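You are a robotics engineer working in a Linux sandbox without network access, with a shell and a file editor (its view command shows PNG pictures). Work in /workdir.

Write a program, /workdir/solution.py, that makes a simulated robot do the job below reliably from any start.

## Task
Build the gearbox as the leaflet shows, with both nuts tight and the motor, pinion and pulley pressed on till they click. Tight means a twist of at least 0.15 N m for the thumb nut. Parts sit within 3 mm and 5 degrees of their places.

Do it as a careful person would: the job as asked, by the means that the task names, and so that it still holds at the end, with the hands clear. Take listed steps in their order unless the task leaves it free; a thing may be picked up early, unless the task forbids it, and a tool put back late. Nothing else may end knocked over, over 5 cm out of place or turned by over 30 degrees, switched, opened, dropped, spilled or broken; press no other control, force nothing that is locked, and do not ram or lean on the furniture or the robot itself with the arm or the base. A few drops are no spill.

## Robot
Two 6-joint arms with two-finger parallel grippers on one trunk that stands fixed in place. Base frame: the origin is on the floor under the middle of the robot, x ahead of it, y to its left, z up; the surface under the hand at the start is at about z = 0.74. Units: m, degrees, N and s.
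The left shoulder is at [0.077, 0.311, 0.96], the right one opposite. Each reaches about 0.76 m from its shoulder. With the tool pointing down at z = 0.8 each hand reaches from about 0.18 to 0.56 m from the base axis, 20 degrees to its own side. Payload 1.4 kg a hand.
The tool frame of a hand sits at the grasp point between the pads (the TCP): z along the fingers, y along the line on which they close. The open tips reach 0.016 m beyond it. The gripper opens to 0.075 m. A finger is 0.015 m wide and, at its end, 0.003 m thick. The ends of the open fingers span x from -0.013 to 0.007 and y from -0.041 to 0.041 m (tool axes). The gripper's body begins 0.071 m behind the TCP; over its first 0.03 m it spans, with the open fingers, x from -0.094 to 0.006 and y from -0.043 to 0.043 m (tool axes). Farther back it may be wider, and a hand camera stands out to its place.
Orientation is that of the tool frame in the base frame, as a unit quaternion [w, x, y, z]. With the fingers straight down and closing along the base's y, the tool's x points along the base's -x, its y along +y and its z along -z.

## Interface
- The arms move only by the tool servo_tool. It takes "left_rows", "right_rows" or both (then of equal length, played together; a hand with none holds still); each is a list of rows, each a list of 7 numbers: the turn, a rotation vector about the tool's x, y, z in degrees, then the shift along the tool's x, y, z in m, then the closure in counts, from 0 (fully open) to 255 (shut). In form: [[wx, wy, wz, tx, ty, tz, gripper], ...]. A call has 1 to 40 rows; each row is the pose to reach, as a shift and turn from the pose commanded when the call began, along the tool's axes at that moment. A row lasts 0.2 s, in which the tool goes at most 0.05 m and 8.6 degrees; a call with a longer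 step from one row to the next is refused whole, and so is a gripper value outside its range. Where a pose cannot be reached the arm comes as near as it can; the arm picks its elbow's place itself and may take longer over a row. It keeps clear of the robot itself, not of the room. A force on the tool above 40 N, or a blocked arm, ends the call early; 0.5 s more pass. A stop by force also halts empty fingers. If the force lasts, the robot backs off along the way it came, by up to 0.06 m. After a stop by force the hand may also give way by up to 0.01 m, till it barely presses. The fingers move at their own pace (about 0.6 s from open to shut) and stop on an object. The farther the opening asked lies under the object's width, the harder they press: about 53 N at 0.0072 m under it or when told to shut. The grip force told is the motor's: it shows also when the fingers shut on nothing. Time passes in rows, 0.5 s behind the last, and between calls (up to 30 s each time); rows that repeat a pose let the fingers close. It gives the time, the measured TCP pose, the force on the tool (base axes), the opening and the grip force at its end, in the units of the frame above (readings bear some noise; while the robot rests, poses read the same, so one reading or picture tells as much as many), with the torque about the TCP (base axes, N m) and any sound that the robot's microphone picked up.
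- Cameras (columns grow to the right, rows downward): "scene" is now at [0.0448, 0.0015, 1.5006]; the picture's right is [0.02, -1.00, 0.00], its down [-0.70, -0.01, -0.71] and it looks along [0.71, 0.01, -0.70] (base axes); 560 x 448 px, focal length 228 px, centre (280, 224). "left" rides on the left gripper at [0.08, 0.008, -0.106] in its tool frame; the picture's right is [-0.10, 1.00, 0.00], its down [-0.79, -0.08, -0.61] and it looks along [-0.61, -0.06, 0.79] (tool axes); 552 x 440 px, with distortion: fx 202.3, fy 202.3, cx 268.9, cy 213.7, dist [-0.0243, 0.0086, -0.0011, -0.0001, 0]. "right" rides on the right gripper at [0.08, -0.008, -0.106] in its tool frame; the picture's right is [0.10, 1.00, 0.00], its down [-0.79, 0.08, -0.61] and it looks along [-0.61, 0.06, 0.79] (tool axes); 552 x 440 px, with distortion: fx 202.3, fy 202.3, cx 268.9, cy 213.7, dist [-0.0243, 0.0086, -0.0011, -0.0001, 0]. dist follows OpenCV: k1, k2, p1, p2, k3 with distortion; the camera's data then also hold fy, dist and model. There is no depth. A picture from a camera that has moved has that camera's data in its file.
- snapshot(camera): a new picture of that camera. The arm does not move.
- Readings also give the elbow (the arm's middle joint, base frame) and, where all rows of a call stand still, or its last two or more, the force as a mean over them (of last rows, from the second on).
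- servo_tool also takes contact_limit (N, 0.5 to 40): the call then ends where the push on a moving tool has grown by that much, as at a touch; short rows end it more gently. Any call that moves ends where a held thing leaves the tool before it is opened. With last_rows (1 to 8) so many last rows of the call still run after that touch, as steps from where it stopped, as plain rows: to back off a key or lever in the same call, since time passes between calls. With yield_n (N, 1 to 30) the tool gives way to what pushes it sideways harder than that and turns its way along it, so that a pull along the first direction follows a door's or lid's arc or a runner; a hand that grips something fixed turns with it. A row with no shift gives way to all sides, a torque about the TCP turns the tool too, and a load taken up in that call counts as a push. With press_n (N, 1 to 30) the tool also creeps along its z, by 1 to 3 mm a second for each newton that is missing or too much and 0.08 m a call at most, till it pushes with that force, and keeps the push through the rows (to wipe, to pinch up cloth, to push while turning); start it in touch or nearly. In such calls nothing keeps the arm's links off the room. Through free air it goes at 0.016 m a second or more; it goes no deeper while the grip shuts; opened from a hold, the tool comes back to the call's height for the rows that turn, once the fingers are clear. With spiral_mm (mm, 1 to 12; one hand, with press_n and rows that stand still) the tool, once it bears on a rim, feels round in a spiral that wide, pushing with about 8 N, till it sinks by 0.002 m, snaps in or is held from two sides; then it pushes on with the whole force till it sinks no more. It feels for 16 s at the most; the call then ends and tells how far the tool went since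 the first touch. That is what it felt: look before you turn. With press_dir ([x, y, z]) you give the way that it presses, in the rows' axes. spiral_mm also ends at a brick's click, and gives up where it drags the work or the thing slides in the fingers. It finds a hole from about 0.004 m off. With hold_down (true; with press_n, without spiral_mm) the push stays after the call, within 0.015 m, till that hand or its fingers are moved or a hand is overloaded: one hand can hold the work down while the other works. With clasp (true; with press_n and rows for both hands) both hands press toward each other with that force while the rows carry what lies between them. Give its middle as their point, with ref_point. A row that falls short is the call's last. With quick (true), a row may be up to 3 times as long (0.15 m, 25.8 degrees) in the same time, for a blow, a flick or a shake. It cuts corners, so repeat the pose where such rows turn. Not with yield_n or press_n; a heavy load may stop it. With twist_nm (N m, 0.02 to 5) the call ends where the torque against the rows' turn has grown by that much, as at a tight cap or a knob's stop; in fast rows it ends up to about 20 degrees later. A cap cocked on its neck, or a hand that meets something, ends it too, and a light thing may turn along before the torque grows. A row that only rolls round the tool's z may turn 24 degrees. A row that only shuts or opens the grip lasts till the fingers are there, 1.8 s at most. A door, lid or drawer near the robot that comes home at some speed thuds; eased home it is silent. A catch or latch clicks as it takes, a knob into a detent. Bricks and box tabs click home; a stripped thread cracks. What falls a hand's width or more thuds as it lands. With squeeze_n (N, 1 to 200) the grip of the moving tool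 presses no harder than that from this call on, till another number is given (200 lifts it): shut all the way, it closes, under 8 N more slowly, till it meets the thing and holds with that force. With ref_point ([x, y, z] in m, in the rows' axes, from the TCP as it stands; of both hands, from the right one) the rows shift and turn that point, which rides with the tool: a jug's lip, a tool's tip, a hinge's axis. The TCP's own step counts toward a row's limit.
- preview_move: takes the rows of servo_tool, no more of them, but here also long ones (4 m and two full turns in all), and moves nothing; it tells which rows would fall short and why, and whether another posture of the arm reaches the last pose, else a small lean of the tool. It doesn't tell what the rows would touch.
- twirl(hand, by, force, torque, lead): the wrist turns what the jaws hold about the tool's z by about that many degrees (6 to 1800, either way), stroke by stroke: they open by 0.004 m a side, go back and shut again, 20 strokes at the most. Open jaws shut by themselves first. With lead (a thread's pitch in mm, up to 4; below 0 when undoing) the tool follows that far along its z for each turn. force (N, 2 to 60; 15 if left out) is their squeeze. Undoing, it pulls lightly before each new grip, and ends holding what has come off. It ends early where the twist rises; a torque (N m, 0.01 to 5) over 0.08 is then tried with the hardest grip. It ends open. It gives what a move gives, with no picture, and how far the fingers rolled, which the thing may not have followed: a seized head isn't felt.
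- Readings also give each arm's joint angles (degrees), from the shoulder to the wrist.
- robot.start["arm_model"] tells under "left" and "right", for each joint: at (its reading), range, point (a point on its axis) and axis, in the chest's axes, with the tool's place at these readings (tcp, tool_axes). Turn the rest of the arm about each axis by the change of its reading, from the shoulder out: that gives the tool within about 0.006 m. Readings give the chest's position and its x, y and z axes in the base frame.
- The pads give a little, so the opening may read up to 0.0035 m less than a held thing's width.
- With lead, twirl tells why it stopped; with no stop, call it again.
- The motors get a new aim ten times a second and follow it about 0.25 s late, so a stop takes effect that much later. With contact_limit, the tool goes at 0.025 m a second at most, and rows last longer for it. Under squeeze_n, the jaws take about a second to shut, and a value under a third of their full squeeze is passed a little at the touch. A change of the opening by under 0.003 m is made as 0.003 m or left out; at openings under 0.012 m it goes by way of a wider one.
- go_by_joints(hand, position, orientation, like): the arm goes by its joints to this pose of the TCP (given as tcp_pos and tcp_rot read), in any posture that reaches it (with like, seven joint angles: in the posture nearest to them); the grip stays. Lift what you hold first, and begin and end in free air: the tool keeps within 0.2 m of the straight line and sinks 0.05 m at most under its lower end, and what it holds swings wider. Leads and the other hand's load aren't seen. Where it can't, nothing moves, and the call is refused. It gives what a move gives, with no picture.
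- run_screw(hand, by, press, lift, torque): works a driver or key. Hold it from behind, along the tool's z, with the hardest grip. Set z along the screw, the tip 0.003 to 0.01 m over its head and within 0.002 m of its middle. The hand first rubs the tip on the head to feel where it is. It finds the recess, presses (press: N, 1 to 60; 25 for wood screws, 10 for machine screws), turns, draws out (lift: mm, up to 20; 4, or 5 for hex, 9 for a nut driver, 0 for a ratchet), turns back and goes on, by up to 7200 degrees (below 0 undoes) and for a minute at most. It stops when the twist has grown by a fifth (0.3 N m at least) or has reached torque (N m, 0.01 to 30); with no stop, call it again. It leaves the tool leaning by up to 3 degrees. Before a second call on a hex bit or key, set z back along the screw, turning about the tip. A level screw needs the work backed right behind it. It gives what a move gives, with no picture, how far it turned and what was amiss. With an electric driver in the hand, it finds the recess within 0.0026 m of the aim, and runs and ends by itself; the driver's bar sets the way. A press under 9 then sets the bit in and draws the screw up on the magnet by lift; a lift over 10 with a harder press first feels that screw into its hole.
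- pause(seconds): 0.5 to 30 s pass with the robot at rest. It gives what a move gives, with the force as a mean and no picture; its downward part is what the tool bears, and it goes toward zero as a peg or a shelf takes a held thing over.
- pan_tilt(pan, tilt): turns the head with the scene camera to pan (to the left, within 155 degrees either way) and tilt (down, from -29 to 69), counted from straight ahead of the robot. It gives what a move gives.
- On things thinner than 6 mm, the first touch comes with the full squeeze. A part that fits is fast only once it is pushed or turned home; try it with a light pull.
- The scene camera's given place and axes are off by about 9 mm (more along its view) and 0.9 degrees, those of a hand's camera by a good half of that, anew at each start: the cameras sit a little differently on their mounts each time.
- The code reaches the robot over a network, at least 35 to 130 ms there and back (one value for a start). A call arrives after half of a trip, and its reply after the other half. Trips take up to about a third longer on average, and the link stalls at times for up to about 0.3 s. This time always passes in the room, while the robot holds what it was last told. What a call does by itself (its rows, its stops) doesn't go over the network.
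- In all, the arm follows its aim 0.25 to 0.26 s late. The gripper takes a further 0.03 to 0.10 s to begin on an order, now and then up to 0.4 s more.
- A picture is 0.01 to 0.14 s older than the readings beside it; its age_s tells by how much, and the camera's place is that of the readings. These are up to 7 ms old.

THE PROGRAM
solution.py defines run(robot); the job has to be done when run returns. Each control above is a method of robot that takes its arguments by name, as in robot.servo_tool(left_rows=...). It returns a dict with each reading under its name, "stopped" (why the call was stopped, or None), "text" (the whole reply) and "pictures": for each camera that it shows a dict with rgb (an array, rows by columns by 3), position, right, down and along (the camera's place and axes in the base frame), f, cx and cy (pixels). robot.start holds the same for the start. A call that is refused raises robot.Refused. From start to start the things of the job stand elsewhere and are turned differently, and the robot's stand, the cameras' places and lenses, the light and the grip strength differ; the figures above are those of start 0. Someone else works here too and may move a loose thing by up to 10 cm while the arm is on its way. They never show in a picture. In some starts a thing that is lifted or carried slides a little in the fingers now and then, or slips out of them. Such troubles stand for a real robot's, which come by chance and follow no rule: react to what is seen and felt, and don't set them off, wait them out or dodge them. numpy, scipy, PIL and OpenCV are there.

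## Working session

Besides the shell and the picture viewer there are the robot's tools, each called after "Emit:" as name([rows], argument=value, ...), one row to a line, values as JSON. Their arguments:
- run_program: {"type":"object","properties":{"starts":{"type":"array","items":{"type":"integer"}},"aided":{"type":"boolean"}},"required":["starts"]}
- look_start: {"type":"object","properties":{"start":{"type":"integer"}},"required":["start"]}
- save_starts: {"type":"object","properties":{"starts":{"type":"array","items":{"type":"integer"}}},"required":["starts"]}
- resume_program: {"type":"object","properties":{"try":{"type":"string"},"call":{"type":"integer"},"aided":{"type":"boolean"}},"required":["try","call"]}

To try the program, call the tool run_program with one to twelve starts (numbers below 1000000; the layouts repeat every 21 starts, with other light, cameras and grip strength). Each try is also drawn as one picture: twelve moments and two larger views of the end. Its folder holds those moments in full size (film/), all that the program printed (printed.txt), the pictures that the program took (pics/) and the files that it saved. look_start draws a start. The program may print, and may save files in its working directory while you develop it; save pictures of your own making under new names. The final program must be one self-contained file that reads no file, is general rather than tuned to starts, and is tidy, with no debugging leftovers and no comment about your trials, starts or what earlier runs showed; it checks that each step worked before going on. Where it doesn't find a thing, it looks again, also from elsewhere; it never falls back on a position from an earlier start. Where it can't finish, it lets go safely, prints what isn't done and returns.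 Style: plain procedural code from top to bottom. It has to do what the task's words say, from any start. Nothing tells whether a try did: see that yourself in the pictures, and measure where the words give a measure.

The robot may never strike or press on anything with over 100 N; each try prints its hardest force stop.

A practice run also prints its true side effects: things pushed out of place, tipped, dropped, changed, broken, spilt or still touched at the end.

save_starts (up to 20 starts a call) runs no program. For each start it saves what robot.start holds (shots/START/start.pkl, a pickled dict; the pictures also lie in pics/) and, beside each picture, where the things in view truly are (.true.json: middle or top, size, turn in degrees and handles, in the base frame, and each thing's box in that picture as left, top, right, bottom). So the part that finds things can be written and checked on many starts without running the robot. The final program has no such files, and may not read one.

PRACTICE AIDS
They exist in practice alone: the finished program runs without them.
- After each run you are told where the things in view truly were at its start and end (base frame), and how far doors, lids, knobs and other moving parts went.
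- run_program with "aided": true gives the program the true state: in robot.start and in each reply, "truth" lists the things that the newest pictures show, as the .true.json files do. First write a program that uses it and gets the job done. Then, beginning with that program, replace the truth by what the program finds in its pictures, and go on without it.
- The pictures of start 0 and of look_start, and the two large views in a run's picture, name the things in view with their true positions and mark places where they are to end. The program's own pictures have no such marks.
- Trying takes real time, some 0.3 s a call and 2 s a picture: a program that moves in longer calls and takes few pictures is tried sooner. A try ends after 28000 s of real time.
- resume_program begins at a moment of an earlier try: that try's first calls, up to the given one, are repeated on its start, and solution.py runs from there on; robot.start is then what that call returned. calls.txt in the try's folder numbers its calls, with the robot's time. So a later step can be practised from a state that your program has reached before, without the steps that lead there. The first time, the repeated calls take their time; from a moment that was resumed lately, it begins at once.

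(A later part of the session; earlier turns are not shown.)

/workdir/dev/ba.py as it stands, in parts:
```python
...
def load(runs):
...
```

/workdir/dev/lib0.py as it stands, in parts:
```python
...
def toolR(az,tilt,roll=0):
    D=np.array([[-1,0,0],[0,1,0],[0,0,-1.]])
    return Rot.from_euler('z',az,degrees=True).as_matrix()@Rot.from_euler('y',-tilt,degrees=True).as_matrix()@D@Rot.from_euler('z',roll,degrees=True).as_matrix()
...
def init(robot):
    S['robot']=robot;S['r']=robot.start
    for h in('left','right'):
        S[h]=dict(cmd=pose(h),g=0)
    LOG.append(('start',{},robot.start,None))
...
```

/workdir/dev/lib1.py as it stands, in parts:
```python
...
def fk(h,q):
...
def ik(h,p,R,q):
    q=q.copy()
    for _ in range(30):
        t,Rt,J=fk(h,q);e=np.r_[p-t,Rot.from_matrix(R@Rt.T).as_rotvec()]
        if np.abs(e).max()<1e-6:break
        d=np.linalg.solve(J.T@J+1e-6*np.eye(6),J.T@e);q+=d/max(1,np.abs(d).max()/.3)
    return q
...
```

```bash
cd /workdir/dev; cat > t7.py <<'EOF'
exec(open('lib0.py').read());exec(open('lib1.py').read())
class R: start=pickle.load(open('/workdir/shots/1/start.pkl','rb'))
init(R)
for h,sg,ys in(('left',1,(.03,.06,.09,.115)),('right',-1,(-.0,-.05))):
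  for y in ys:
    out=[]
    for lean in(5,10,15,20,25,30):
        best=(0,0,0)
        for t in(10,20,30,40,50):
            Rt=Rot.from_euler('y',-lean,degrees=True).as_matrix()@toolR(-90*sg,t)
            tip=np.array([.65,y,.771]);p=tip-Rt@np.array([.003,0,.016])
            q=ik(h,p,Rt,np.radians([30,60,50,40,70,-50]))
            if np.linalg.norm(fk(h,q)[0]-p)<1e-4 and np.degrees(q[2])>best[0]: best=(np.degrees(q[2]),t,np.degrees(q[5]))
        out.append('lean%d: el%3.0f t%d'%(lean,*best[:2]))
    print(h,y,' | '.join(out))
EOF
python3 t7.py
```

```text
left 0.03 lean5: el  0 t0 | lean10: el  0 t0 | lean15: el 20 t50 | lean20: el 44 t50 | lean25: el 56 t50 | lean30: el 64 t50
left 0.06 lean5: el  0 t0 | lean10: el  0 t0 | lean15: el 31 t50 | lean20: el 48 t50 | lean25: el 59 t50 | lean30: el 68 t50
left 0.09 lean5: el  0 t0 | lean10: el  0 t0 | lean15: el 35 t50 | lean20: el 51 t50 | lean25: el 61 t50 | lean30: el 70 t40
left 0.115 lean5: el  0 t0 | lean10: el  0 t0 | lean15: el 36 t50 | lean20: el 52 t50 | lean25: el 63 t40 | lean30: el 72 t40
right -0.0 lean5: el  0 t0 | lean10: el  0 t0 | lean15: el  0 t0 | lean20: el 37 t50 | lean25: el 51 t50 | lean30: el 60 t50
right -0.05 lean5: el  0 t0 | lean10: el  0 t0 | lean15: el 28 t50 | lean20: el 47 t50 | lean25: el 58 t50 | lean30: el 67 t50
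```

```bash
cd /workdir; ls; ls dev runs; wc -l dev/*.py; cat dev/lib0.py dev/lib1.py
```

```text
dev
pics
runs
shots
solution.py
start0
dev:
ba.pkl
ba.py
e1.py
e2.py
e3.py
e4.py
kin.py
lib0.py
lib1.py
model0.py
mont.py
t1.py
t2.py
t3.py
t4.py
t5.py
t6.py
t7.py
v6.pkl
vis.py

runs:
002_start1
003_start1
004_start1
005_start1
006_start1
006_start2
006_start3
   85 dev/ba.py
   15 dev/e1.py
   19 dev/e2.py
   32 dev/e3.py
   37 dev/e4.py
   42 dev/kin.py
   49 dev/lib0.py
   30 dev/lib1.py
   35 dev/model0.py
   16 dev/mont.py
   13 dev/t1.py
   31 dev/t2.py
   10 dev/t3.py
   17 dev/t4.py
   16 dev/t5.py
   33 dev/t6.py
   15 dev/t7.py
  192 dev/vis.py
  687 total
import numpy as np, pickle, time
from scipy.spatial.transform import Rotation as Rot
np.set_printoptions(precision=4,suppress=True,linewidth=200)
S={}
LOG=[]
def toolR(az,tilt,roll=0):
    D=np.array([[-1,0,0],[0,1,0],[0,0,-1.]])
    return Rot.from_euler('z',az,degrees=True).as_matrix()@Rot.from_euler('y',-tilt,degrees=True).as_matrix()@D@Rot.from_euler('z',roll,degrees=True).as_matrix()
def pose(h,r=None):
    r=r or S['r']
    w,x,y,z=r[h+'_tcp_rot']
    return np.array(r[h+'_tcp_pos']),Rot.from_quat([x,y,z,w]).as_matrix()
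def init(robot):
    S['robot']=robot;S['r']=robot.start
    for h in('left','right'):
        S[h]=dict(cmd=pose(h),g=0)
    LOG.append(('start',{},robot.start,None))
def call(name,**k):
    r=getattr(S['robot'],name)(**k)
    if 'left_tcp_pos' in r: S['r']=r
    LOG.append((name,k,r,{h:S[h]['cmd'] for h in('left','right')}))
    return r
def rows_to(h,path,g=None):
    p0,R0=S[h]['cmd']
    if g is not None:S[h]['g']=g
    return [[*map(float,np.degrees(Rot.from_matrix(R0.T@R).as_rotvec())),*map(float,R0.T@(p-p0)),S[h]['g']] for p,R in path]
def line(h,p,R,step=.03,ang=6,hold=2):
    p0,R0=S[h]['cmd'];p=np.array(p,float)
    w=Rot.from_matrix(R@R0.T).as_rotvec()
    n=int(max(1,np.ceil(np.linalg.norm(p-p0)/step),np.ceil(np.degrees(np.linalg.norm(w))/ang)))
    return [(p0+(p-p0)*i/n,Rot.from_rotvec(w*i/n).as_matrix()@R0) for i in range(1,n+1)]+[(p,R)]*hold
def play(h,path,g=None,**k):
    while path:
        part,path=path[:40],path[40:]
        rows=rows_to(h,part,g)
        S[h]['cmd']=part[-1]
        r=call('servo_tool',**{h+'_rows':rows},**k)
        if r['stopped']:
            print('STOPPED',r['stopped']);break
    return r
def move(h,p,R,g=None,step=.03,ang=6,hold=2,**k):
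    return play(h,line(h,p,R,step,ang,hold),g,**k)
def report(h,tag=''):
    p,R=pose(h);pc,Rc=S[h]['cmd'];r=S['r']
    print(tag,h,'t',r['clock'],'p',p,'err mm',np.round((p-pc)*1000,1),'deg',np.round(np.degrees(Rot.from_matrix(R@Rc.T).as_rotvec()),2),'F',r[h+'_ft_force'],'gap',r[h+'_finger_gap'],'q',r[h+'_joint angles'])
def snap(c):
    return call('snapshot',camera=c)['pictures'][c]
def dump():
    pickle.dump(LOG,open('log.pkl','wb'))
IDX=[0,1,3,4,5,6]
def arm(h):
    m=S['robot'].start['arm_model'][h]
    ax=np.array(m['axis'],float)[IDX];ax/=np.linalg.norm(ax,axis=1)[:,None]
    u,_,vt=np.linalg.svd(np.array(m['tool_axes']).T)
    return dict(ax=ax,pt=np.array(m['point'])[IDX]+(0,0,.96),at=np.radians(m['at'])[IDX],tcp=np.array(m['tcp'])+(0,0,.96),R=u@vt)
def fk(h,q):
    m=S[h].setdefault('m',None) or arm(h);S[h]['m']=m
    Rs=Rot.from_rotvec(m['ax']*(q-m['at'])[:,None]).as_matrix()
    R=np.eye(3);p=np.zeros(3);A=[];C=[]
    for j in range(6):
        A.append(R@m['ax'][j]);C.append(R@m['pt'][j]+p)
        p=p+R@(m['pt'][j]-Rs[j]@m['pt'][j]);R=R@Rs[j]
    t=R@m['tcp']+p;A=np.array(A)
    return t,R@m['R'],np.vstack([np.cross(A,t-np.array(C)).T,A.T])
def ik(h,p,R,q):
    q=q.copy()
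    for _ in range(30):
        t,Rt,J=fk(h,q);e=np.r_[p-t,Rot.from_matrix(R@Rt.T).as_rotvec()]
        if np.abs(e).max()<1e-6:break
        d=np.linalg.solve(J.T@J+1e-6*np.eye(6),J.T@e);q+=d/max(1,np.abs(d).max()/.3)
    return q
def qread(h):
    return ik(h,*pose(h),np.radians(S['r'][h+'_joint angles'])[IDX])
def sync(h,p,R):
    x,y,z,w=Rot.from_matrix(R).as_quat()
    S[h]['cmd']=(np.array(p,float),R)
    return call('go_by_joints',hand=h,position=list(map(float,p)),orientation=[float(w),float(x),float(y),float(z)])
def playq(h,qs,**k):
    return play(h,[fk(h,q)[:2] for q in qs],**k)
```

```bash
cd /workdir; cat dev/vis.py dev/model0.py
```

```text
import numpy as np, cv2
from scipy.spatial.transform import Rotation as Rot
MM=0.001
BOX,ROUND,FLATTED=(0.,0.),(1.,1.),(.75,1.)
def turn(w): return Rot.from_rotvec(w).as_matrix()
def solid(form,x,y,hx,hy,z0,z1,mat,edges='tbs',name=''):
    return dict(form=form,g=np.array([x,y,hx,hy,z0,z1],float)*MM,mat=mat,edges=edges,name=name)
def box(x,y,hx,hy,z0,z1,mat,edges='tbs',name=''): return solid(BOX,x,y,hx,hy,z0,z1,mat,edges,name)
def rod(x,y,r,z0,z1,mat,edges='tbs',name=''): return solid(ROUND,x,y,r,r,z0,z1,mat,edges,name)
def body(name,solids,t=(0,0,0),R=None): return dict(name=name,solids=solids,t=np.array(t,float),R=np.eye(3) if R is None else R)

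def make_view(pic):
    img=pic['rgb'].astype(np.float32)
    R=np.array([pic['right'],pic['down'],pic['along']],float).T
    u,_,vt=np.linalg.svd(R)
    return dict(img=cv2.GaussianBlur(img,(0,0),.6),rgb=pic['rgb'],R=u@vt,t=np.array(pic['position'],float),f=np.array([pic['f'],pic.get('fy',pic['f'])]),
                c=np.array([pic['cx'],pic['cy']],float),dist=np.array(pic.get('dist',np.zeros(5)),float))
def project(v,X):
    P=(X-v['t'])@v['R']
    z=np.maximum(P[:,2],1e-3)
    x,y=P[:,0]/z,P[:,1]/z
    k1,k2,p1,p2,k3=v['dist']
    r2=np.minimum(x*x+y*y,4.)
    k=1+r2*(k1+r2*(k2+r2*k3))
    xd=x*k+2*p1*x*y+p2*(r2+2*x*x); yd=y*k+p1*(r2+2*y*y)+2*p2*x*y
    return np.c_[xd,yd]*v['f']+v['c'],P[:,2]
def rays(v,uv):
    d=(uv-v['c'])/v['f'];x,y=d[:,0].copy(),d[:,1].copy()
    k1,k2,p1,p2,k3=v['dist']
    for _ in range(4):
        r2=x*x+y*y;k=1+r2*(k1+r2*(k2+r2*k3))
        x,y=(d[:,0]-2*p1*x*y-p2*(r2+2*x*x))/k,(d[:,1]-p1*(r2+2*y*y)-2*p2*x*y)/k
    return np.c_[x,y,np.ones(len(x))]@v['R'].T
def cast(origin,D,bodies,shrink=0.):
    """Depth, solid number and face (0 side x, 1 side y, 2 cap, 3 round) of the first hit of each ray."""
    best=np.full(len(D),np.inf);who=np.full(len(D),-1);face=np.zeros(len(D),int);k=-1
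    Dn=D/np.linalg.norm(D,axis=1)[:,None]
    for b in bodies:
        o=(origin-b['t'])@b['R'];Db=D@b['R'];Dbn=Dn@b['R']
        for s in b['solids']:
            k+=1
            x,y,hx,hy,z0,z1=s['g']
            h=np.array([hx,hy,(z1-z0)/2])-shrink
            oc=o-(x,y,(z0+z1)/2)
            far=oc@oc-h@h
            idx=np.flatnonzero(-(Dbn@oc)>np.sqrt(far)) if far>0 else np.arange(len(D))
            if not len(idx): continue
            p=oc/h;d=Db[idx]/h;d[np.abs(d)<1e-9]=1e-9
            ta,tb=(-1-p)/d,(1-p)/d
            lo,hi=np.minimum(ta,tb),np.maximum(ta,tb).min(1)
            if s['form']!=BOX:
                pe,de=p[:2]*s['form'],d[:,:2]*s['form']
                A,B=(de*de).sum(1),de@pe
                disc=B*B-A*(pe@pe-1);root=np.sqrt(np.maximum(disc,0))
                lo=np.c_[lo,(-B-root)/A];hi=np.where(disc>0,np.minimum(hi,(-B+root)/A),-1)
            f=lo.argmax(1);t=lo.max(1)
            ok=(t<hi)&(t>0)&(t<best[idx])
            best[idx[ok]]=t[ok];who[idx[ok]]=k;face[idx[ok]]=f[ok]
    return best,who,face
def outline(form,hx,hy,step):
    """Points, tangents and piece numbers round a unit cross-section."""
    if form==BOX:
        pts,tan,piece=[],[],[]
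        for i,(a,d,l) in enumerate((((1,0),(0,1),hy),((0,1),(-1,0),hx),((-1,0),(0,-1),hy),((0,-1),(1,0),hx))):
            n=max(2,int(2*l/step));s=((np.arange(n)+.5)/n*2-1)[:,None]
            pts.append(a+s*d);tan.append(np.tile(d,(n,1)));piece.append(np.full(n,i))
        return np.vstack(pts),np.vstack(tan),np.concatenate(piece)
    n=max(16,int(6.3*hy/step));a=(np.arange(n)+.5)/n*2*np.pi
    pts=np.c_[np.cos(a)/form[0],np.sin(a)];tan=np.c_[-np.sin(a)/form[0],np.cos(a)]
    flat=np.abs(pts[:,0])>1
    tan[flat]=np.c_[np.zeros(flat.sum()),np.sign(pts[flat,0])];pts[:,0]=np.clip(pts[:,0],-1,1)
    return pts,tan,(a/(np.pi/2)).astype(int)
def solid_edges(s,eye,step):
    """Unit coordinates, tangents and piece numbers of the edges of a solid that face the eye."""
    x,y,hx,hy,z0,z1=s['g']
    e=(eye[:2]-(x,y))/(hx,hy)
    pts,tan,piece=outline(s['form'],hx,hy,step)
    front=((e-pts)*np.c_[tan[:,1],-tan[:,0]]).sum(1)>0
    U,T,N=[],[],[]
    for key,w,cap in (('t',1.,eye[2]>z1),('b',0.,eye[2]<z0)):
        if key in s['edges']:
            m=front|cap
            U.append(np.c_[pts[m],np.full(m.sum(),w)]);T.append(np.c_[tan[m]*(hx,hy),np.zeros(m.sum())]);N.append(piece[m]+4*int(w))
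    if 's' in s['edges']:
        if s['form']==BOX:
            cs=[c for c in ((1,1),(-1,1),(-1,-1),(1,-1)) if e[0]*c[0]>1 or e[1]*c[1]>1]
        else:
            a=np.linspace(0,2*np.pi,181)[:-1];ring=np.c_[np.clip(np.cos(a)/s['form'][0],-1,1),np.sin(a)]
            q=ring-e;ang=(q[:,0]*e[1]-q[:,1]*e[0])/np.linalg.norm(q,axis=1)
            cs=[ring[ang.argmin()],ring[ang.argmax()]] if e@e>1.2 else []
        n=max(1,int((z1-z0)/step));w=(np.arange(n)+.5)/n
        for i,c in enumerate(cs):
            U.append(np.c_[np.tile(c,(n,1)),w]);T.append(np.tile((0,0,1.),(n,1)));N.append(np.full(n,8+i))
    if not U: return np.zeros((0,3)),np.zeros((0,3)),np.zeros(0,int)
    return np.vstack(U),np.vstack(T),np.concatenate(N)
def unit_to_local(g,U):
    return np.c_[g[...,0]+g[...,2]*U[:,0],g[...,1]+g[...,3]*U[:,1],g[...,4]+(g[...,5]-g[...,4])*U[:,2]]
def edge_samples(v,bodies,hidden=None):
    cols={k:[] for k in 'U L X T body solid piece'.split()};k=-1
    for bi,b in enumerate(bodies):
        eye=(v['t']-b['t'])@b['R']
        for s in b['solids']:
            k+=1
            if not s['edges']: continue
            g=s['g'];d=np.linalg.norm(eye-(g[0],g[1],g[5]))
            U,T,N=solid_edges(s,eye,min(d,.3)/v['f'][0]*(4 if g[3]>.05 else 2))
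            L=unit_to_local(g,U)
            for key,val in zip(cols,(U,L,L@b['R'].T+b['t'],T@b['R'].T,np.full(len(U),bi),np.full(len(U),k),N+16*k)): cols[key].append(val)
    E={k:np.concatenate(a) for k,a in cols.items()}
    E['uv'],E['z']=project(v,E['X'])
    H,W=v['img'].shape[:2]
    keep=(E['z']>.02)&(E['uv']>6).all(1)&(E['uv']<(W-7,H-7)).all(1)
    E={k:a[keep] for k,a in E.items()}
    t=project(v,E['X']+1e-4*E['T']/np.linalg.norm(E['T'],axis=1)[:,None])[0]-E['uv']
    t/=np.linalg.norm(t,axis=1)[:,None]+1e-12
    E['n']=np.c_[t[:,1],-t[:,0]]
    keep=cast(v['t'],E['X']-v['t'],bodies,2e-4)[0]>1-3e-4/E['z']
    if hidden is not None: keep&=~hidden[E['uv'][:,1].astype(int),E['uv'][:,0].astype(int)]
    E={k:a[keep] for k,a in E.items()}
    n=len(E['uv'])
    _,who,face=cast(v['t'],rays(v,np.vstack([E['uv']+s*E['n'] for s in(-.7,.7,-2.2,2.2)])),bodies)
    mats=np.array([s['mat'] for b in bodies for s in b['solids']]+['other'])
    who,face=who.reshape(4,n).T,face.reshape(4,n).T
    E['mat']=mats[who];E['face']=face;E['who']=who
    E['clean']=(E['mat'][:,:2]==E['mat'][:,2:]).all(1)&(face[:,:2]==face[:,2:]).all(1)
    keep=(E['mat'][:,0]!=E['mat'][:,1])|((face[:,0]==2)!=(face[:,1]==2))
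    return {k:a[keep] for k,a in E.items()}
def profiles(v,E,reach):
    s=np.arange(-reach-2,reach+2.01,.5,dtype=np.float32)
    t=np.c_[-E['n'][:,1],E['n'][:,0]]
    P=0
    for a in(-.8,.8):
        xy=((E['uv']+a*t)[:,None]+s[None,:,None]*E['n'][:,None]).astype(np.float32)
        P=P+cv2.remap(v['img'],xy[...,0],xy[...,1],cv2.INTER_CUBIC,borderMode=cv2.BORDER_REPLICATE)/2
    return s,P
def greenness(c): return (c[...,1]-(c[...,0]+c[...,2])/2)/(c.sum(-1)/3+20)
def find_edges(v,E,reach,K=3):
    s,P=profiles(v,E,reach)
    G=P[:,2:]-P[:,:-2]
    m=np.linalg.norm(G,axis=2)
    a,b,c=m[:,2:-4],m[:,3:-3],m[:,4:-2]
    lo,hi=P[:,:-8],P[:,8:]
    score=np.where((b>a)&(b>=c)&(b>5),b,0)
    gl,gh=greenness(lo),greenness(hi)
    side=(E['mat'][:,0]=='board').astype(float)-(E['mat'][:,1]=='board')
    score*=np.where(side[:,None]==0,1,np.clip((side[:,None]*(gl-gh)-.03)/.1,0,1))
    side=(E['mat'][:,1]=='black').astype(float)-(E['mat'][:,0]=='black')
    score*=(side[:,None]*(lo-hi).sum(2)>=0)
    top=np.argsort(-score,axis=1)[:,:K];i=np.arange(len(top))[:,None]
    a,b,c,sc=a[i,top],b[i,top],c[i,top],score[i,top]
    off=s[4:-4][top]+.25*(a-c)/np.minimum(a-2*b+c,-1e-6)
    E['off']=np.where((sc>.3*sc[:,:1])&(sc>3),off,1e3)
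    E['str']=sc
    E['bright']=((hi-lo).sum(2)/((hi+lo).sum(2)+20))[i,top]
    return E
def gradient(v,X,n):
    P=(X-v['t'])@v['R'];z=P[:,2]
    nf=n*v['f']
    return (np.c_[nf,-(nf*P[:,:2]).sum(1)/z]/z[:,None])@v['R'].T
def residual(v,E,X):
    r=((project(v,X)[0]-E['uv'])*E['n']).sum(1)[:,None]-E['off']
    j=np.abs(r).argmin(1)
    return r[np.arange(len(j)),j],j
def weights(E):
    _,inv,cnt=np.unique(E['piece'],return_inverse=True,return_counts=True)
    return np.where(E['clean'],1,.25)/(1+cnt[inv]/10)
def fit_camera(v,bodies,hidden=None,stages=((24,8),(8,3),(4,1),(3,.5)),sig=(.006,.06)):
    R0,t0=v['R'].copy(),v['t'].copy()
    Pr=np.diag(1/np.repeat(sig,3)**2)
    for reach,scale in stages:
        E=edge_samples(v,bodies,hidden)
        if reach>6:
            m=(E['mat'][:,:2]=='board').any(1);E={k:a[m] for k,a in E.items()}
        E=find_edges(v,E,reach);w0=weights(E)
        for it in range(8):
            sc=scale*(1+max(0,3-it)*.5)
            r,_=residual(v,E,E['X']);g=gradient(v,E['X'],E['n'])
            J=-np.c_[g,np.cross(E['X']-v['t'],g)]
            w=w0/(1+(r/sc)**2)**2/scale**2
            d0=np.r_[v['t']-t0,Rot.from_matrix(v['R']@R0.T).as_rotvec()]
            Hs=J.T@(J*w[:,None])+Pr
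            d=-np.linalg.solve(Hs,J.T@(w*r)+Pr@d0)
            v['t']=v['t']+d[:3];v['R']=turn(d[3:])@v['R']
    E['r']=r;v['H']=Hs
    return E
def draw(v,E,k=3,box=None):
    im=cv2.resize(v['rgb'],None,fx=k,fy=k,interpolation=cv2.INTER_CUBIC)
    uv=project(v,E['X'])[0]
    for p,r in zip(uv,E.get('r',np.zeros(len(uv)))):
        col=(0,255,255) if abs(r)<.4 else (255,255,0) if abs(r)<1 else (255,0,0)
        cv2.circle(im,tuple(np.round(((p+.5)*k-.5)*16).astype(int)),12,col,-1,cv2.LINE_AA,4)
    return im[::-1,::-1]
from vis import *
def kit():
    B=[]
    br=[]
    for sx in(1,-1):
        for sy in(1,-1):
            br+=[box(-5+sx*38.5,2.5+sy*104.5,3,9.5,0,4,'wood',name='brA'),box(-5+sx*29,2.5+sy*111,6.5,3,0,4,'wood',name='brB')]
    B.append(body('board',[box(0,0,145,300,-25,0,'board','t',name='board'),*br,box(100,62.5,11,3,0,10,'wood',name='sup'),box(100,-57.5,11,3,0,10,'wood',name='sup')]))
    B.append(body('plate',[box(0,0,35,107.5,0,6,'metal','t',name='plate'),rod(0,95,3,6,64,'steel','s',name='pilL'),rod(0,-95,3,6,64,'steel','s',name='pilR'),
        box(0,65,10,12.5,6,18,'black',name='pocket'),rod(0,43,1.5,6,42,'steel','s',name='ax1'),rod(0,19,1.5,6,34,'steel','s',name='ax2'),rod(0,-7,1.5,6,26,'steel','s',name='ax3'),rod(0,-35,2,6,32,'steel','s',name='ax4'),
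        rod(0,-7,6,6,8,'brass',name='w3'),rod(0,-35,6,6,8,'brass',name='w4'),box(24,65,4,6,6,14,'term',name='term')],(-.005,.0025,0)))
    def at(x,y,z=.765): return np.array([x,y,z])-O
    B.append(body('bar',[box(0,0,11,104.5,0,5,'metal','t',name='bar')],at(.65,.0275,.775)))
    for n,x,r in(('blue',.465,22),('white',.547,18),('yellow',.629,20)):
        B.append(body(n,[rod(0,0,r-1,9,14,n,name=n),rod(0,0,6,0,9,n,name=n+'s')],at(x,.27)))
    B.append(body('red',[rod(0,0,23,0,5,'red',name='red'),rod(0,0,5,5,42,'red',name='redshaft'),rod(0,0,3,42,50,'red',name='redtip')],at(.465,-.22)))
    B.append(body('long',[rod(0,0,6,0,19,'brass',name='long')],at(.575,.19)))
    B.append(body('short',[rod(0,0,6,0,11,'grey',name='short')],at(.635,.19)))
    B.append(body('sl1',[rod(0,0,7,0,40,'black',name='sleeve')],at(.575,-.145)))
    B.append(body('sl2',[rod(0,0,7,0,40,'black',name='sleeve')],at(.635,-.145)))
    for i,x in enumerate((.455,.515)):
        B.append(body(f'nut{i}',[rod(0,0,12,4,14,'black',name='nut'),rod(0,0,7,0,4,'black',name='nutfoot')],at(x,-.145)))
    B.append(body('pulley',[rod(0,0,18,9,12,'pulley','t',name='pulleyT'),rod(0,0,15,3,9,'pulley','',name='pulleyM'),rod(0,0,18,0,3,'pulley','b',name='pulleyB')],at(.56,-.22)))
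    B.append(body('pinion',[rod(0,0,5.6,8,18,'orange',name='pinion'),rod(0,0,3,0,8,'wood','s',name='peg')],at(.515,.19)))
    B.append(body('motor',[solid(FLATTED,0,0,7.5,10,0,25,'steel',name='motor'),rod(0,0,1,25,34,'steel','s',name='shaft')],at(.455,.19)))
    return B
O=np.array([.55,.025,.765])
def finger_mask(v):
    g=v['img'].mean(2)<70
    g[-60:,200:350]=True
    n,lab=cv2.connectedComponents(cv2.morphologyEx(g.astype(np.uint8),cv2.MORPH_OPEN,np.ones((3,3),np.uint8)))
    m=np.zeros(g.shape,np.uint8)
    m[(lab==lab[-5,276])]=1;m[:170]=0
    m[290:,100:450]=1
    return cv2.dilate(m,np.ones((9,9),np.uint8))>0
```

```bash
cd /workdir; cat dev/ba.py dev/e4.py dev/mont.py; ls shots/0 shots/0/pics start0/pics; cat start0/pics/000_scene.json
```

```text
import pickle,time,sys
from model0 import *
from PIL import Image
import scipy.sparse as sp, scipy.sparse.linalg as sl
np.set_printoptions(precision=2,suppress=True,linewidth=200)
P0=dict(bw=4,bl=16,bgap=.3,bh=4,supy=60,supx=11,supw=3,ph=6,px=35,py=107.5,pil=92.5,pilr=3,pky=64,pkx=11,pkw=13.5,pkh=18,a1=39,a2=13,a3=-14,a4=-44,ar=1.5,ar4=2,wr=6,wh=8,tx=30,ty=64,thx=4,thy=6,th=14,
  gz=9,gblue=21,gwhite=17,gyellow=19,gs=6,gred=23,redz=5,rs=5,rz=42,rt=3,longr=6,longh=19,shortr=6,shorth=11,slr=7,slh=40,nr=12,nz=4,nh=14,nf=7,pur=18,puh=12,pir=5.6,piz=8,pih=18,pegr=3,mx=7.5,my=10,mh=25,
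  h1=42,h2=34,h3=26,h4=32,hp=64,platex=-5,platey=2.5,barx=100,bary=2.5,barh=15,barw=11,barl=104.5)
def kit2(p):
    g=lambda k:p[k]
    B=[];br=[]
    X,Y=p['px']+p['bgap'],p['py']+p['bgap'];w=p['bw'];l=p['bl']
    for sx in(1,-1):
        for sy in(1,-1):
            br+=[box(-5+sx*(X+w),2.5+sy*(Y+w-l/2),w,w+l/2,0,p['bh'],'wood'),box(-5+sx*(X-l/2),2.5+sy*(Y+w),l/2,w,0,p['bh'],'wood')]
    B.append(body('board',[box(0,0,145,300,-25,0,'board','t'),*br,box(100,2.5+p['supy'],p['supx'],p['supw'],0,10,'wood'),box(100,2.5-p['supy'],p['supx'],p['supw'],0,10,'wood')]))
    z=p['ph']
    B.append(body('plate',[box(0,0,p['px'],p['py'],0,z,'metal','t'),rod(0,p['pil'],p['pilr'],z,p['hp'],'steel','s'),rod(0,-p['pil'],p['pilr'],z,p['hp'],'steel','s'),
        box(0,p['pky'],p['pkx'],p['pkw'],z,p['pkh'],'black'),rod(0,p['a1'],p['ar'],z,p['h1'],'steel','s'),rod(0,p['a2'],p['ar'],z,p['h2'],'steel','s'),rod(0,p['a3'],p['ar'],z,p['h3'],'steel','s'),rod(0,p['a4'],p['ar4'],z,p['h4'],'steel','s'),
        rod(0,p['a3'],p['wr'],z,p['wh'],'brass'),rod(0,p['a4'],p['wr'],z,p['wh'],'brass'),box(p['tx'],p['ty'],p['thx'],p['thy'],z,p['th'],'term')],(p['platex']*MM,p['platey']*MM,0)))
    def at(x,y,z=.765): return np.array([x,y,z])-O
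    B.append(body('bar',[box(p['barx'],p['bary'],p['barw'],p['barl'],10,p['barh'],'metal','t')]))
    for n,x in(('blue',.465),('white',.547),('yellow',.629)):
        B.append(body(n,[rod(0,0,p['g'+n],p['gz'],14,n),rod(0,0,p['gs'],0,p['gz'],n)],at(x,.27)))
    B.append(body('red',[rod(0,0,p['gred'],0,p['redz'],'red'),rod(0,0,p['rs'],p['redz'],p['rz'],'red'),rod(0,0,p['rt'],p['rz'],50,'red')],at(.465,-.22)))
    B.append(body('long',[rod(0,0,p['longr'],0,p['longh'],'brass')],at(.575,.19)))
    B.append(body('short',[rod(0,0,p['shortr'],0,p['shorth'],'grey')],at(.635,.19)))
    B.append(body('sl1',[rod(0,0,p['slr'],0,p['slh'],'black')],at(.575,-.145)))
    B.append(body('sl2',[rod(0,0,p['slr'],0,p['slh'],'black')],at(.635,-.145)))
    for i,x in enumerate((.455,.515)):
        B.append(body(f'nut{i}',[rod(0,0,p['nr'],p['nz'],p['nh'],'black'),rod(0,0,p['nf'],0,p['nz'],'black')],at(x,-.145)))
    B.append(body('pulley',[rod(0,0,p['pur'],9,p['puh'],'pulley','t'),rod(0,0,15,3,9,'pulley',''),rod(0,0,p['pur'],0,3,'pulley','b')],at(.56,-.22)))
    B.append(body('pinion',[rod(0,0,p['pir'],p['piz'],p['pih'],'orange'),rod(0,0,p['pegr'],0,p['piz'],'wood','s')],at(.515,.19)))
    B.append(body('motor',[solid(FLATTED,0,0,p['mx'],p['my'],0,p['mh'],'steel'),rod(0,0,1,25,34,'steel','s')],at(.455,.19)))
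    return B
def flat(B): return np.array([s['g']+np.r_[b['t'][:2],0,0,b['t'][2],b['t'][2]] for b in B for s in b['solids']])
def load(runs):
    V=[]
    for run in runs:
        L=pickle.load(open(f'/workdir/runs/{run}/log.pkl','rb'));last=None
        for n,k,r,c in L:
            if n=='snapshot':
                v=make_view(r['pictures'][k['camera']]);v['t']-=O;v['read']=(v['R'].copy(),v['t'].copy());v['cam']=(run,k['camera']);v['last']=last
                v['hid']=finger_mask(v);V.append(v)
            else: last=r
    return V
def adjust(V,p,rounds,intr=True):
    keys=list(p);cams=sorted({v['cam'] for v in V})
    G0=flat(kit2(p));D=np.stack([(flat(kit2({**p,k:p[k]+1}))-G0) for k in keys],-1)
    nk=len(keys);N=nk+6*len(cams)+6*len(V);bloom={c:0. for c in cams}
    for reach,scale in rounds:
        B=kit2(p);Es=[find_edges(v,edge_samples(v,B,v['hid']),reach) for v in V]
        for it in range(5):
            G=flat(kit2(p));H=np.zeros((N,N));bb=np.zeros(N)
            for i,(v,E) in enumerate(zip(V,Es)):
                X=unit_to_local(G[E['solid']],E['U']);E['X']=X
                r,j=residual(v,E,X);br=np.clip(E['bright'][np.arange(len(j)),j]*3,-1,1);r=r-br*bloom[v['cam']];E['r']=r
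                g=gradient(v,X,E['n']);U=E['U']
                Jg=np.c_[g[:,0],g[:,1],g[:,0]*U[:,0],g[:,1]*U[:,1],g[:,2]*(1-U[:,2]),g[:,2]*U[:,2]]
                Jp=np.einsum('ni,nik->nk',Jg,D[E['solid']])
                q=(E['uv']-v['c'])/v['f'];r2=(q*q).sum(1);nq=(E['n']*q).sum(1)
                Ji=np.c_[E['n']*q,E['n'],nq*r2*200,-br]
                J=np.c_[Jp,Ji,-g,-np.cross(X-v['t'],g)]
                idx=np.r_[np.arange(nk),nk+6*cams.index(v['cam'])+np.arange(6),nk+6*len(cams)+6*i+np.arange(6)]
                w=weights(E)/(1+(r/scale)**2)**2
                H[np.ix_(idx,idx)]+=J.T@(J*w[:,None]);bb[idx]+=J.T@(w*r)
            damp=np.r_[np.full(nk,.3),np.tile([.01,.01,.01,.01,10,.1] if intr else [1e9]*5+[.1],len(cams)),np.full(6*len(V),1.)]
            d=-np.linalg.solve(H+np.diag(damp),bb)
            for k,x in zip(keys,d): p[k]+=x
            for i,v in enumerate(V):
                e=d[nk+6*cams.index(v['cam']):][:6];v['f']=v['f']+e[:2];v['c']=v['c']+e[2:4];v['dist']=v['dist']+[e[4],0,0,0,0]
                e=d[nk+6*len(cams)+6*i:][:6];v['t']=v['t']+e[:3];v['R']=turn(e[3:])@v['R']
            for c in cams: bloom[c]+=d[nk+6*cams.index(c)+5]
        print(reach,scale,'inl',np.mean(np.abs(np.concatenate([E['r'] for E in Es]))<.5))
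    for c in cams:
        v=[v for v in V if v['cam']==c][0];print(c,v['f'],v['c'],v['dist'][0],bloom[c])
    print({k:round(float(x),2) for k,x in p.items()})
    return Es
if __name__=='__main__':
    V=load(['004_start1']);p=dict(P0);B=kit2(p)
    for v in V: fit_camera(v,B,v['hid'],stages=((24,8),(16,5),(8,3),(4,1),(3,.5)))
    adjust(V,p,[(5,2),(5,1.5),(4,1),(3,.7),(3,.5)],False)
    Es=adjust(V,p,[(3,.7),(3,.5),(2,.4),(2,.4)],True)
    pickle.dump((p,V),open('ba.pkl','wb'))
    Image.fromarray(np.vstack([draw(V[i],Es[i])[600:] for i in(8,25)])).save('/tmp/a.png')
def run(robot):
    init(robot);t0=time.time()
    try:
        h='left'
        p0=np.array([.53,.08,.88]);R=toolR(-30,32)
        r=sync(h,p0,R)
        q0=ik(h,*S[h]['cmd'],qread(h))
        def show(tag):
            q=np.radians(S['r'][h+'_joint angles'])[IDX]
            print(tag,'q',np.round(np.degrees(q-q0),1),'qc',np.round(np.degrees(ik(h,*S[h]['cmd'],q0)-q0),2),'p',np.round((pose(h)[0]-p0)*1000,1))
        u=np.array([np.cos(np.radians(-30)),np.sin(np.radians(-30)),0]);w=np.array([-u[1],u[0],0]);z=np.array([0,0,1.])
        d=u+w
        for a in list(np.arange(0,7,1.))+list(np.arange(5,-7,-1.)):
            play(h,[(p0+a*d*.001,R)]);show('A %4.1f'%a)
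        rng=np.random.default_rng(0)
        for k in range(4):
            e=rng.uniform(-.01,.01,3)
            play(h,[(p0+e,R),(p0+z*.03,R),(p0+z*.03,R),(p0+z*.02,R),(p0+z*.01,R),(p0,R)]);show('Rep')
        for rep,n in((1,16),(2,8)):
          for k in range(4):
            qs=[q0+np.radians(rng.uniform(-1,1,6))]*2
            A=np.radians([.7,1.4,-1.4,1.2,.7,.6])
            playq(h,qs+[q0+A*(1.3-1.1*i/n)*(-1)**i for i in range(n) for _ in range(rep)]+[q0]);show('D%d'%rep)
        print('real',time.time()-t0,S['r']['clock'])
        move(h,[.47,.10,.88],toolR(0,35))
        for g in(0,128,255):
            move(h,*S[h]['cmd'],g=g,hold=2);snap(h)
        sync('right',[.44,-.1,.92],toolR(45,35))
        for g in(255,128,0):
            move('right',*S['right']['cmd'],g=g,hold=2);snap('right')
        move('right',[.47,-.0,.93],toolR(90,35));snap('right');snap('left')
        move(h,*S[h]['cmd'],g=0,hold=2);snap('right');snap('left')
        move(h,[.47,.12,.88],toolR(-50,35));snap('right');snap('left')
        move(h,[.47,.12,.88],toolR(-90,35));snap('right');snap('left')
        print('real',time.time()-t0,S['r']['clock'])
    finally:
        dump()
import sys,glob,os
from PIL import Image, ImageDraw
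# mont.py run cols scale crop(l,t,r,b of upright picture) idx...
run,cols,sc,crop=sys.argv[1],int(sys.argv[2]),float(sys.argv[3]),eval(sys.argv[4])
fs=sorted(f for f in glob.glob(f'/workdir/runs/{run}*/pics/*.png'))
sel=eval(sys.argv[5]) if len(sys.argv)>5 else range(len(fs))
w,h=int((crop[2]-crop[0])*sc),int((crop[3]-crop[1])*sc)
sel=[i for i in sel if i<len(fs)]
W=Image.new('RGB',(w*cols,h*((len(sel)+cols-1)//cols)))
for k,i in enumerate(sel):
    im=Image.open(fs[i])
    if 'scene' not in fs[i]: im=im.rotate(180)
    im=im.crop(crop).resize((w,h),Image.LANCZOS)
    ImageDraw.Draw(im).text((3,3),f'{i}:'+os.path.basename(fs[i])[:-4],fill=(255,0,255))
    W.paste(im,(w*(k%cols),h*(k//cols)))
W.save('/tmp/a.png')
shots/0:
pics
start.pkl

shots/0/pics:
000_left.json
000_left.png
000_left.true.json
000_right.json
000_right.png
000_right.true.json
000_scene.json
000_scene.png
000_scene.true.json

start0/pics:
000_left.json
000_left.png
000_right.json
000_right.png
000_scene.json
000_scene.png
{"position": [0.0448, 0.0015, 1.5006], "right": [0.0173, -0.9999, 0.0], "down": [-0.7016, -0.0121, -0.7124], "along": [0.7123, 0.0123, -0.7017], "f": 227.7, "cx": 280.0, "cy": 224.0, "age_s": 0.023}
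```

View /workdir/start0/pics/000_scene.png

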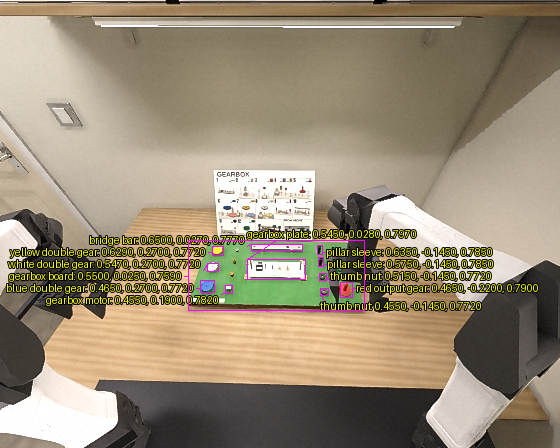

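```bash
cd /workdir; ls runs/005_start1/pics runs/004_start1/pics | head -60; python3 dev/mont.py 005_start1 3 1 "(0,0,552,440)" "range(6,12)"; python3 -c "
import pickle
p,V=pickle.load(open('dev/ba.pkl','rb'));print({k:round(float(x),2) for k,x in p.items()})"; cat shots/0/pics/000_scene.true.json | head -c 1200
```

```text
runs/004_start1/pics:
000_left.json
000_left.png
000_right.json
000_right.png
000_scene.json
000_scene.png
004_left.json
004_left.png
006_left.json
006_left.png
008_left.json
008_left.png
011_left.json
011_left.png
013_left.json
013_left.png
015_left.json
015_left.png
018_left.json
018_left.png
020_left.json
020_left.png
022_left.json
022_left.png
025_left.json
025_left.png
027_left.json
027_left.png
030_left.json
030_left.png
032_left.json
032_left.png
035_left.json
035_left.png
037_left.json
037_left.png
039_left.json
039_left.png
042_left.json
042_left.png
047_right.json
047_right.png
053_right.json
053_right.png
055_right.json
055_right.png
057_right.json
057_right.png
060_right.json
060_right.png
062_right.json
062_right.png
064_right.json
064_right.png
067_right.json
067_right.png
069_right.json
069_right.png
071_right.json
{'bw': 3.4, 'bl': 14.94, 'bgap': 1.48, 'bh': 5.97, 'supy': 59.94, 'supx': 14.74, 'supw': 2.93, 'ph': 7.97, 'px': 34.62, 'py': 107.04, 'pil': 92.44, 'pilr': 3.02, 'pky': 62.48, 'pkx': 10.41, 'pkw': 12.88, 'pkh': 21.03, 'a1': 38.49, 'a2': 12.56, 'a3': -15.46, 'a4': -45.42, 'ar': 2.06, 'ar4': 2.02, 'wr': 5.87, 'wh': 11.1, 'tx': 27.33, 'ty': 62.55, 'thx': 3.1, 'thy': 7.91, 'th': 16.0, 'gz': 8.96, 'gblue': 22.55, 'gwhite': 18.23, 'gyellow': 19.66, 'gs': 6.85, 'gred': 24.57, 'redz': 4.72, 'rs': 5.38, 'rz': 41.26, 'rt': 2.92, 'longr': 5.91, 'longh': 18.78, 'shortr': 5.82, 'shorth': 10.98, 'slr': 6.87, 'slh': 39.97, 'nr': 11.79, 'nz':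 4.12, 'nh': 13.68, 'nf': 7.51, 'pur': 17.64, 'puh': 12.02, 'pir': 6.61, 'piz': 8.49, 'pih': 18.01, 'pegr': 4.15, 'mx': 7.36, 'my': 9.74, 'mh': 24.0, 'h1': 39.92, 'h2': 32.93, 'h3': 27.98, 'h4': 31.54, 'hp': 63.33, 'platex': -5.07, 'platey': 2.54, 'barx': 99.94, 'bary': 2.5, 'barh': 14.9, 'barw': 11.08, 'barl': 104.32}
{"time_s": 0.0, "things": [{"name": "white double gear", "centre": [0.547, 0.27, 0.772], "size": [0.036, 0.036, 0.014], "yaw": -90.0, "tilt": 0, "foot_top_z": [0.765, 0.779], "box": [207, 263, 218, 271]}, {"name": "yellow double gear", "centre": [0.629, 0.27, 0.772], "size": [0.04, 0.04, 0.014], "yaw": -90.0, "tilt": 0, "foot_top_z": [0.765, 0.779], "box": [212, 246, 223, 255]}, {"name": "blue double gear", "centre": [0.465, 0.27, 0.772], "size": [0.044, 0.044, 0.014], "yaw": -90.0, "tilt": 0, "foot_top_z": [0.765, 0.779], "box": [200, 280, 214, 292]}, {"name": "red output gear", "centre": [0.465, -0.22, 0.79], "size": [0.048, 0.048, 0.05], "yaw": -90.0, "tilt": 0, "foot_top_z": [0.765, 0.815], "box": [340, 282, 352, 297]}, {"name": "long spacer", "centre": [0.575, 0.19, 0.774], "size": [0.012, 0.012, 0.019], "yaw": -90.0, "tilt": 0, "foot_top_z": [0.765, 0.784]}, {"name": "pillar sleeve", "centre": [0.575, -0.145, 0.785], "size": [0.014, 0.014, 0.04], "yaw": -90.0, "tilt": 0, "foot_top_z": [0.765, 0.805], "box": [318, 257, 323, 266]}, {"name": "pillar sleeve", "centre": [0.635, -0.145, 0.785], "size": [0.014, 0.014, 0.04], "yaw": -90.0, "tilt": 0, "foot_top_z": [0.765, 0.805], "boTraceback (most recent call last):
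    fh = fp.fileno()
         ^^^^^^^^^
AttributeError: '_idat' object has no attribute 'fileno'

During handling of the above exception, another exception occurred:

Traceback (most recent call last):
  File "/workdir/dev/mont.py", line 16, in <module>
    W.save('/tmp/a.png')
    ~~~~~~^^^^^^^^^^^^^^
ValueError: cannot write empty image
```

View /tmp/a.png

```bash
cd /workdir; python3 dev/mont.py 004_start1 2 1.4 "(0,0,552,440)" "[11,14,22,28]"; python3 -c "
import json
for t in json.load(open('shots/0/pics/000_scene.true.json'))['things']: print(t['name'],t['centre'],t['size'],t['yaw'],[ (k,t[k]) for k in t if k not in('name','centre','size','yaw','tilt','foot_top_z','box')])"
```

```text
white double gear [0.547, 0.27, 0.772] [0.036, 0.036, 0.014] -90.0 []
yellow double gear [0.629, 0.27, 0.772] [0.04, 0.04, 0.014] -90.0 []
blue double gear [0.465, 0.27, 0.772] [0.044, 0.044, 0.014] -90.0 []
red output gear [0.465, -0.22, 0.79] [0.048, 0.048, 0.05] -90.0 []
long spacer [0.575, 0.19, 0.774] [0.012, 0.012, 0.019] -90.0 []
pillar sleeve [0.575, -0.145, 0.785] [0.014, 0.014, 0.04] -90.0 []
pillar sleeve [0.635, -0.145, 0.785] [0.014, 0.014, 0.04] -90.0 []
bridge bar [0.65, 0.027, 0.777] [0.209, 0.022, 0.005] -90.0 []
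gearbox motor [0.455, 0.19, 0.782] [0.02, 0.015, 0.034] -90.0 []
pinion gear [0.515, 0.19, 0.778] [0.012, 0.012, 0.01] -90.0 []
thumb nut [0.455, -0.145, 0.772] [0.024, 0.024, 0.014] -90.0 []
thumb nut [0.515, -0.145, 0.772] [0.024, 0.024, 0.014] -90.0 []
output pulley [0.56, -0.22, 0.771] [0.036, 0.036, 0.012] -90.0 []
gearbox plate [0.545, 0.028, 0.797] [0.215, 0.07, 0.064] -90.0 []
gearbox board [0.55, 0.025, 0.759] [0.6, 0.29, 0.039] -90.0 []
```

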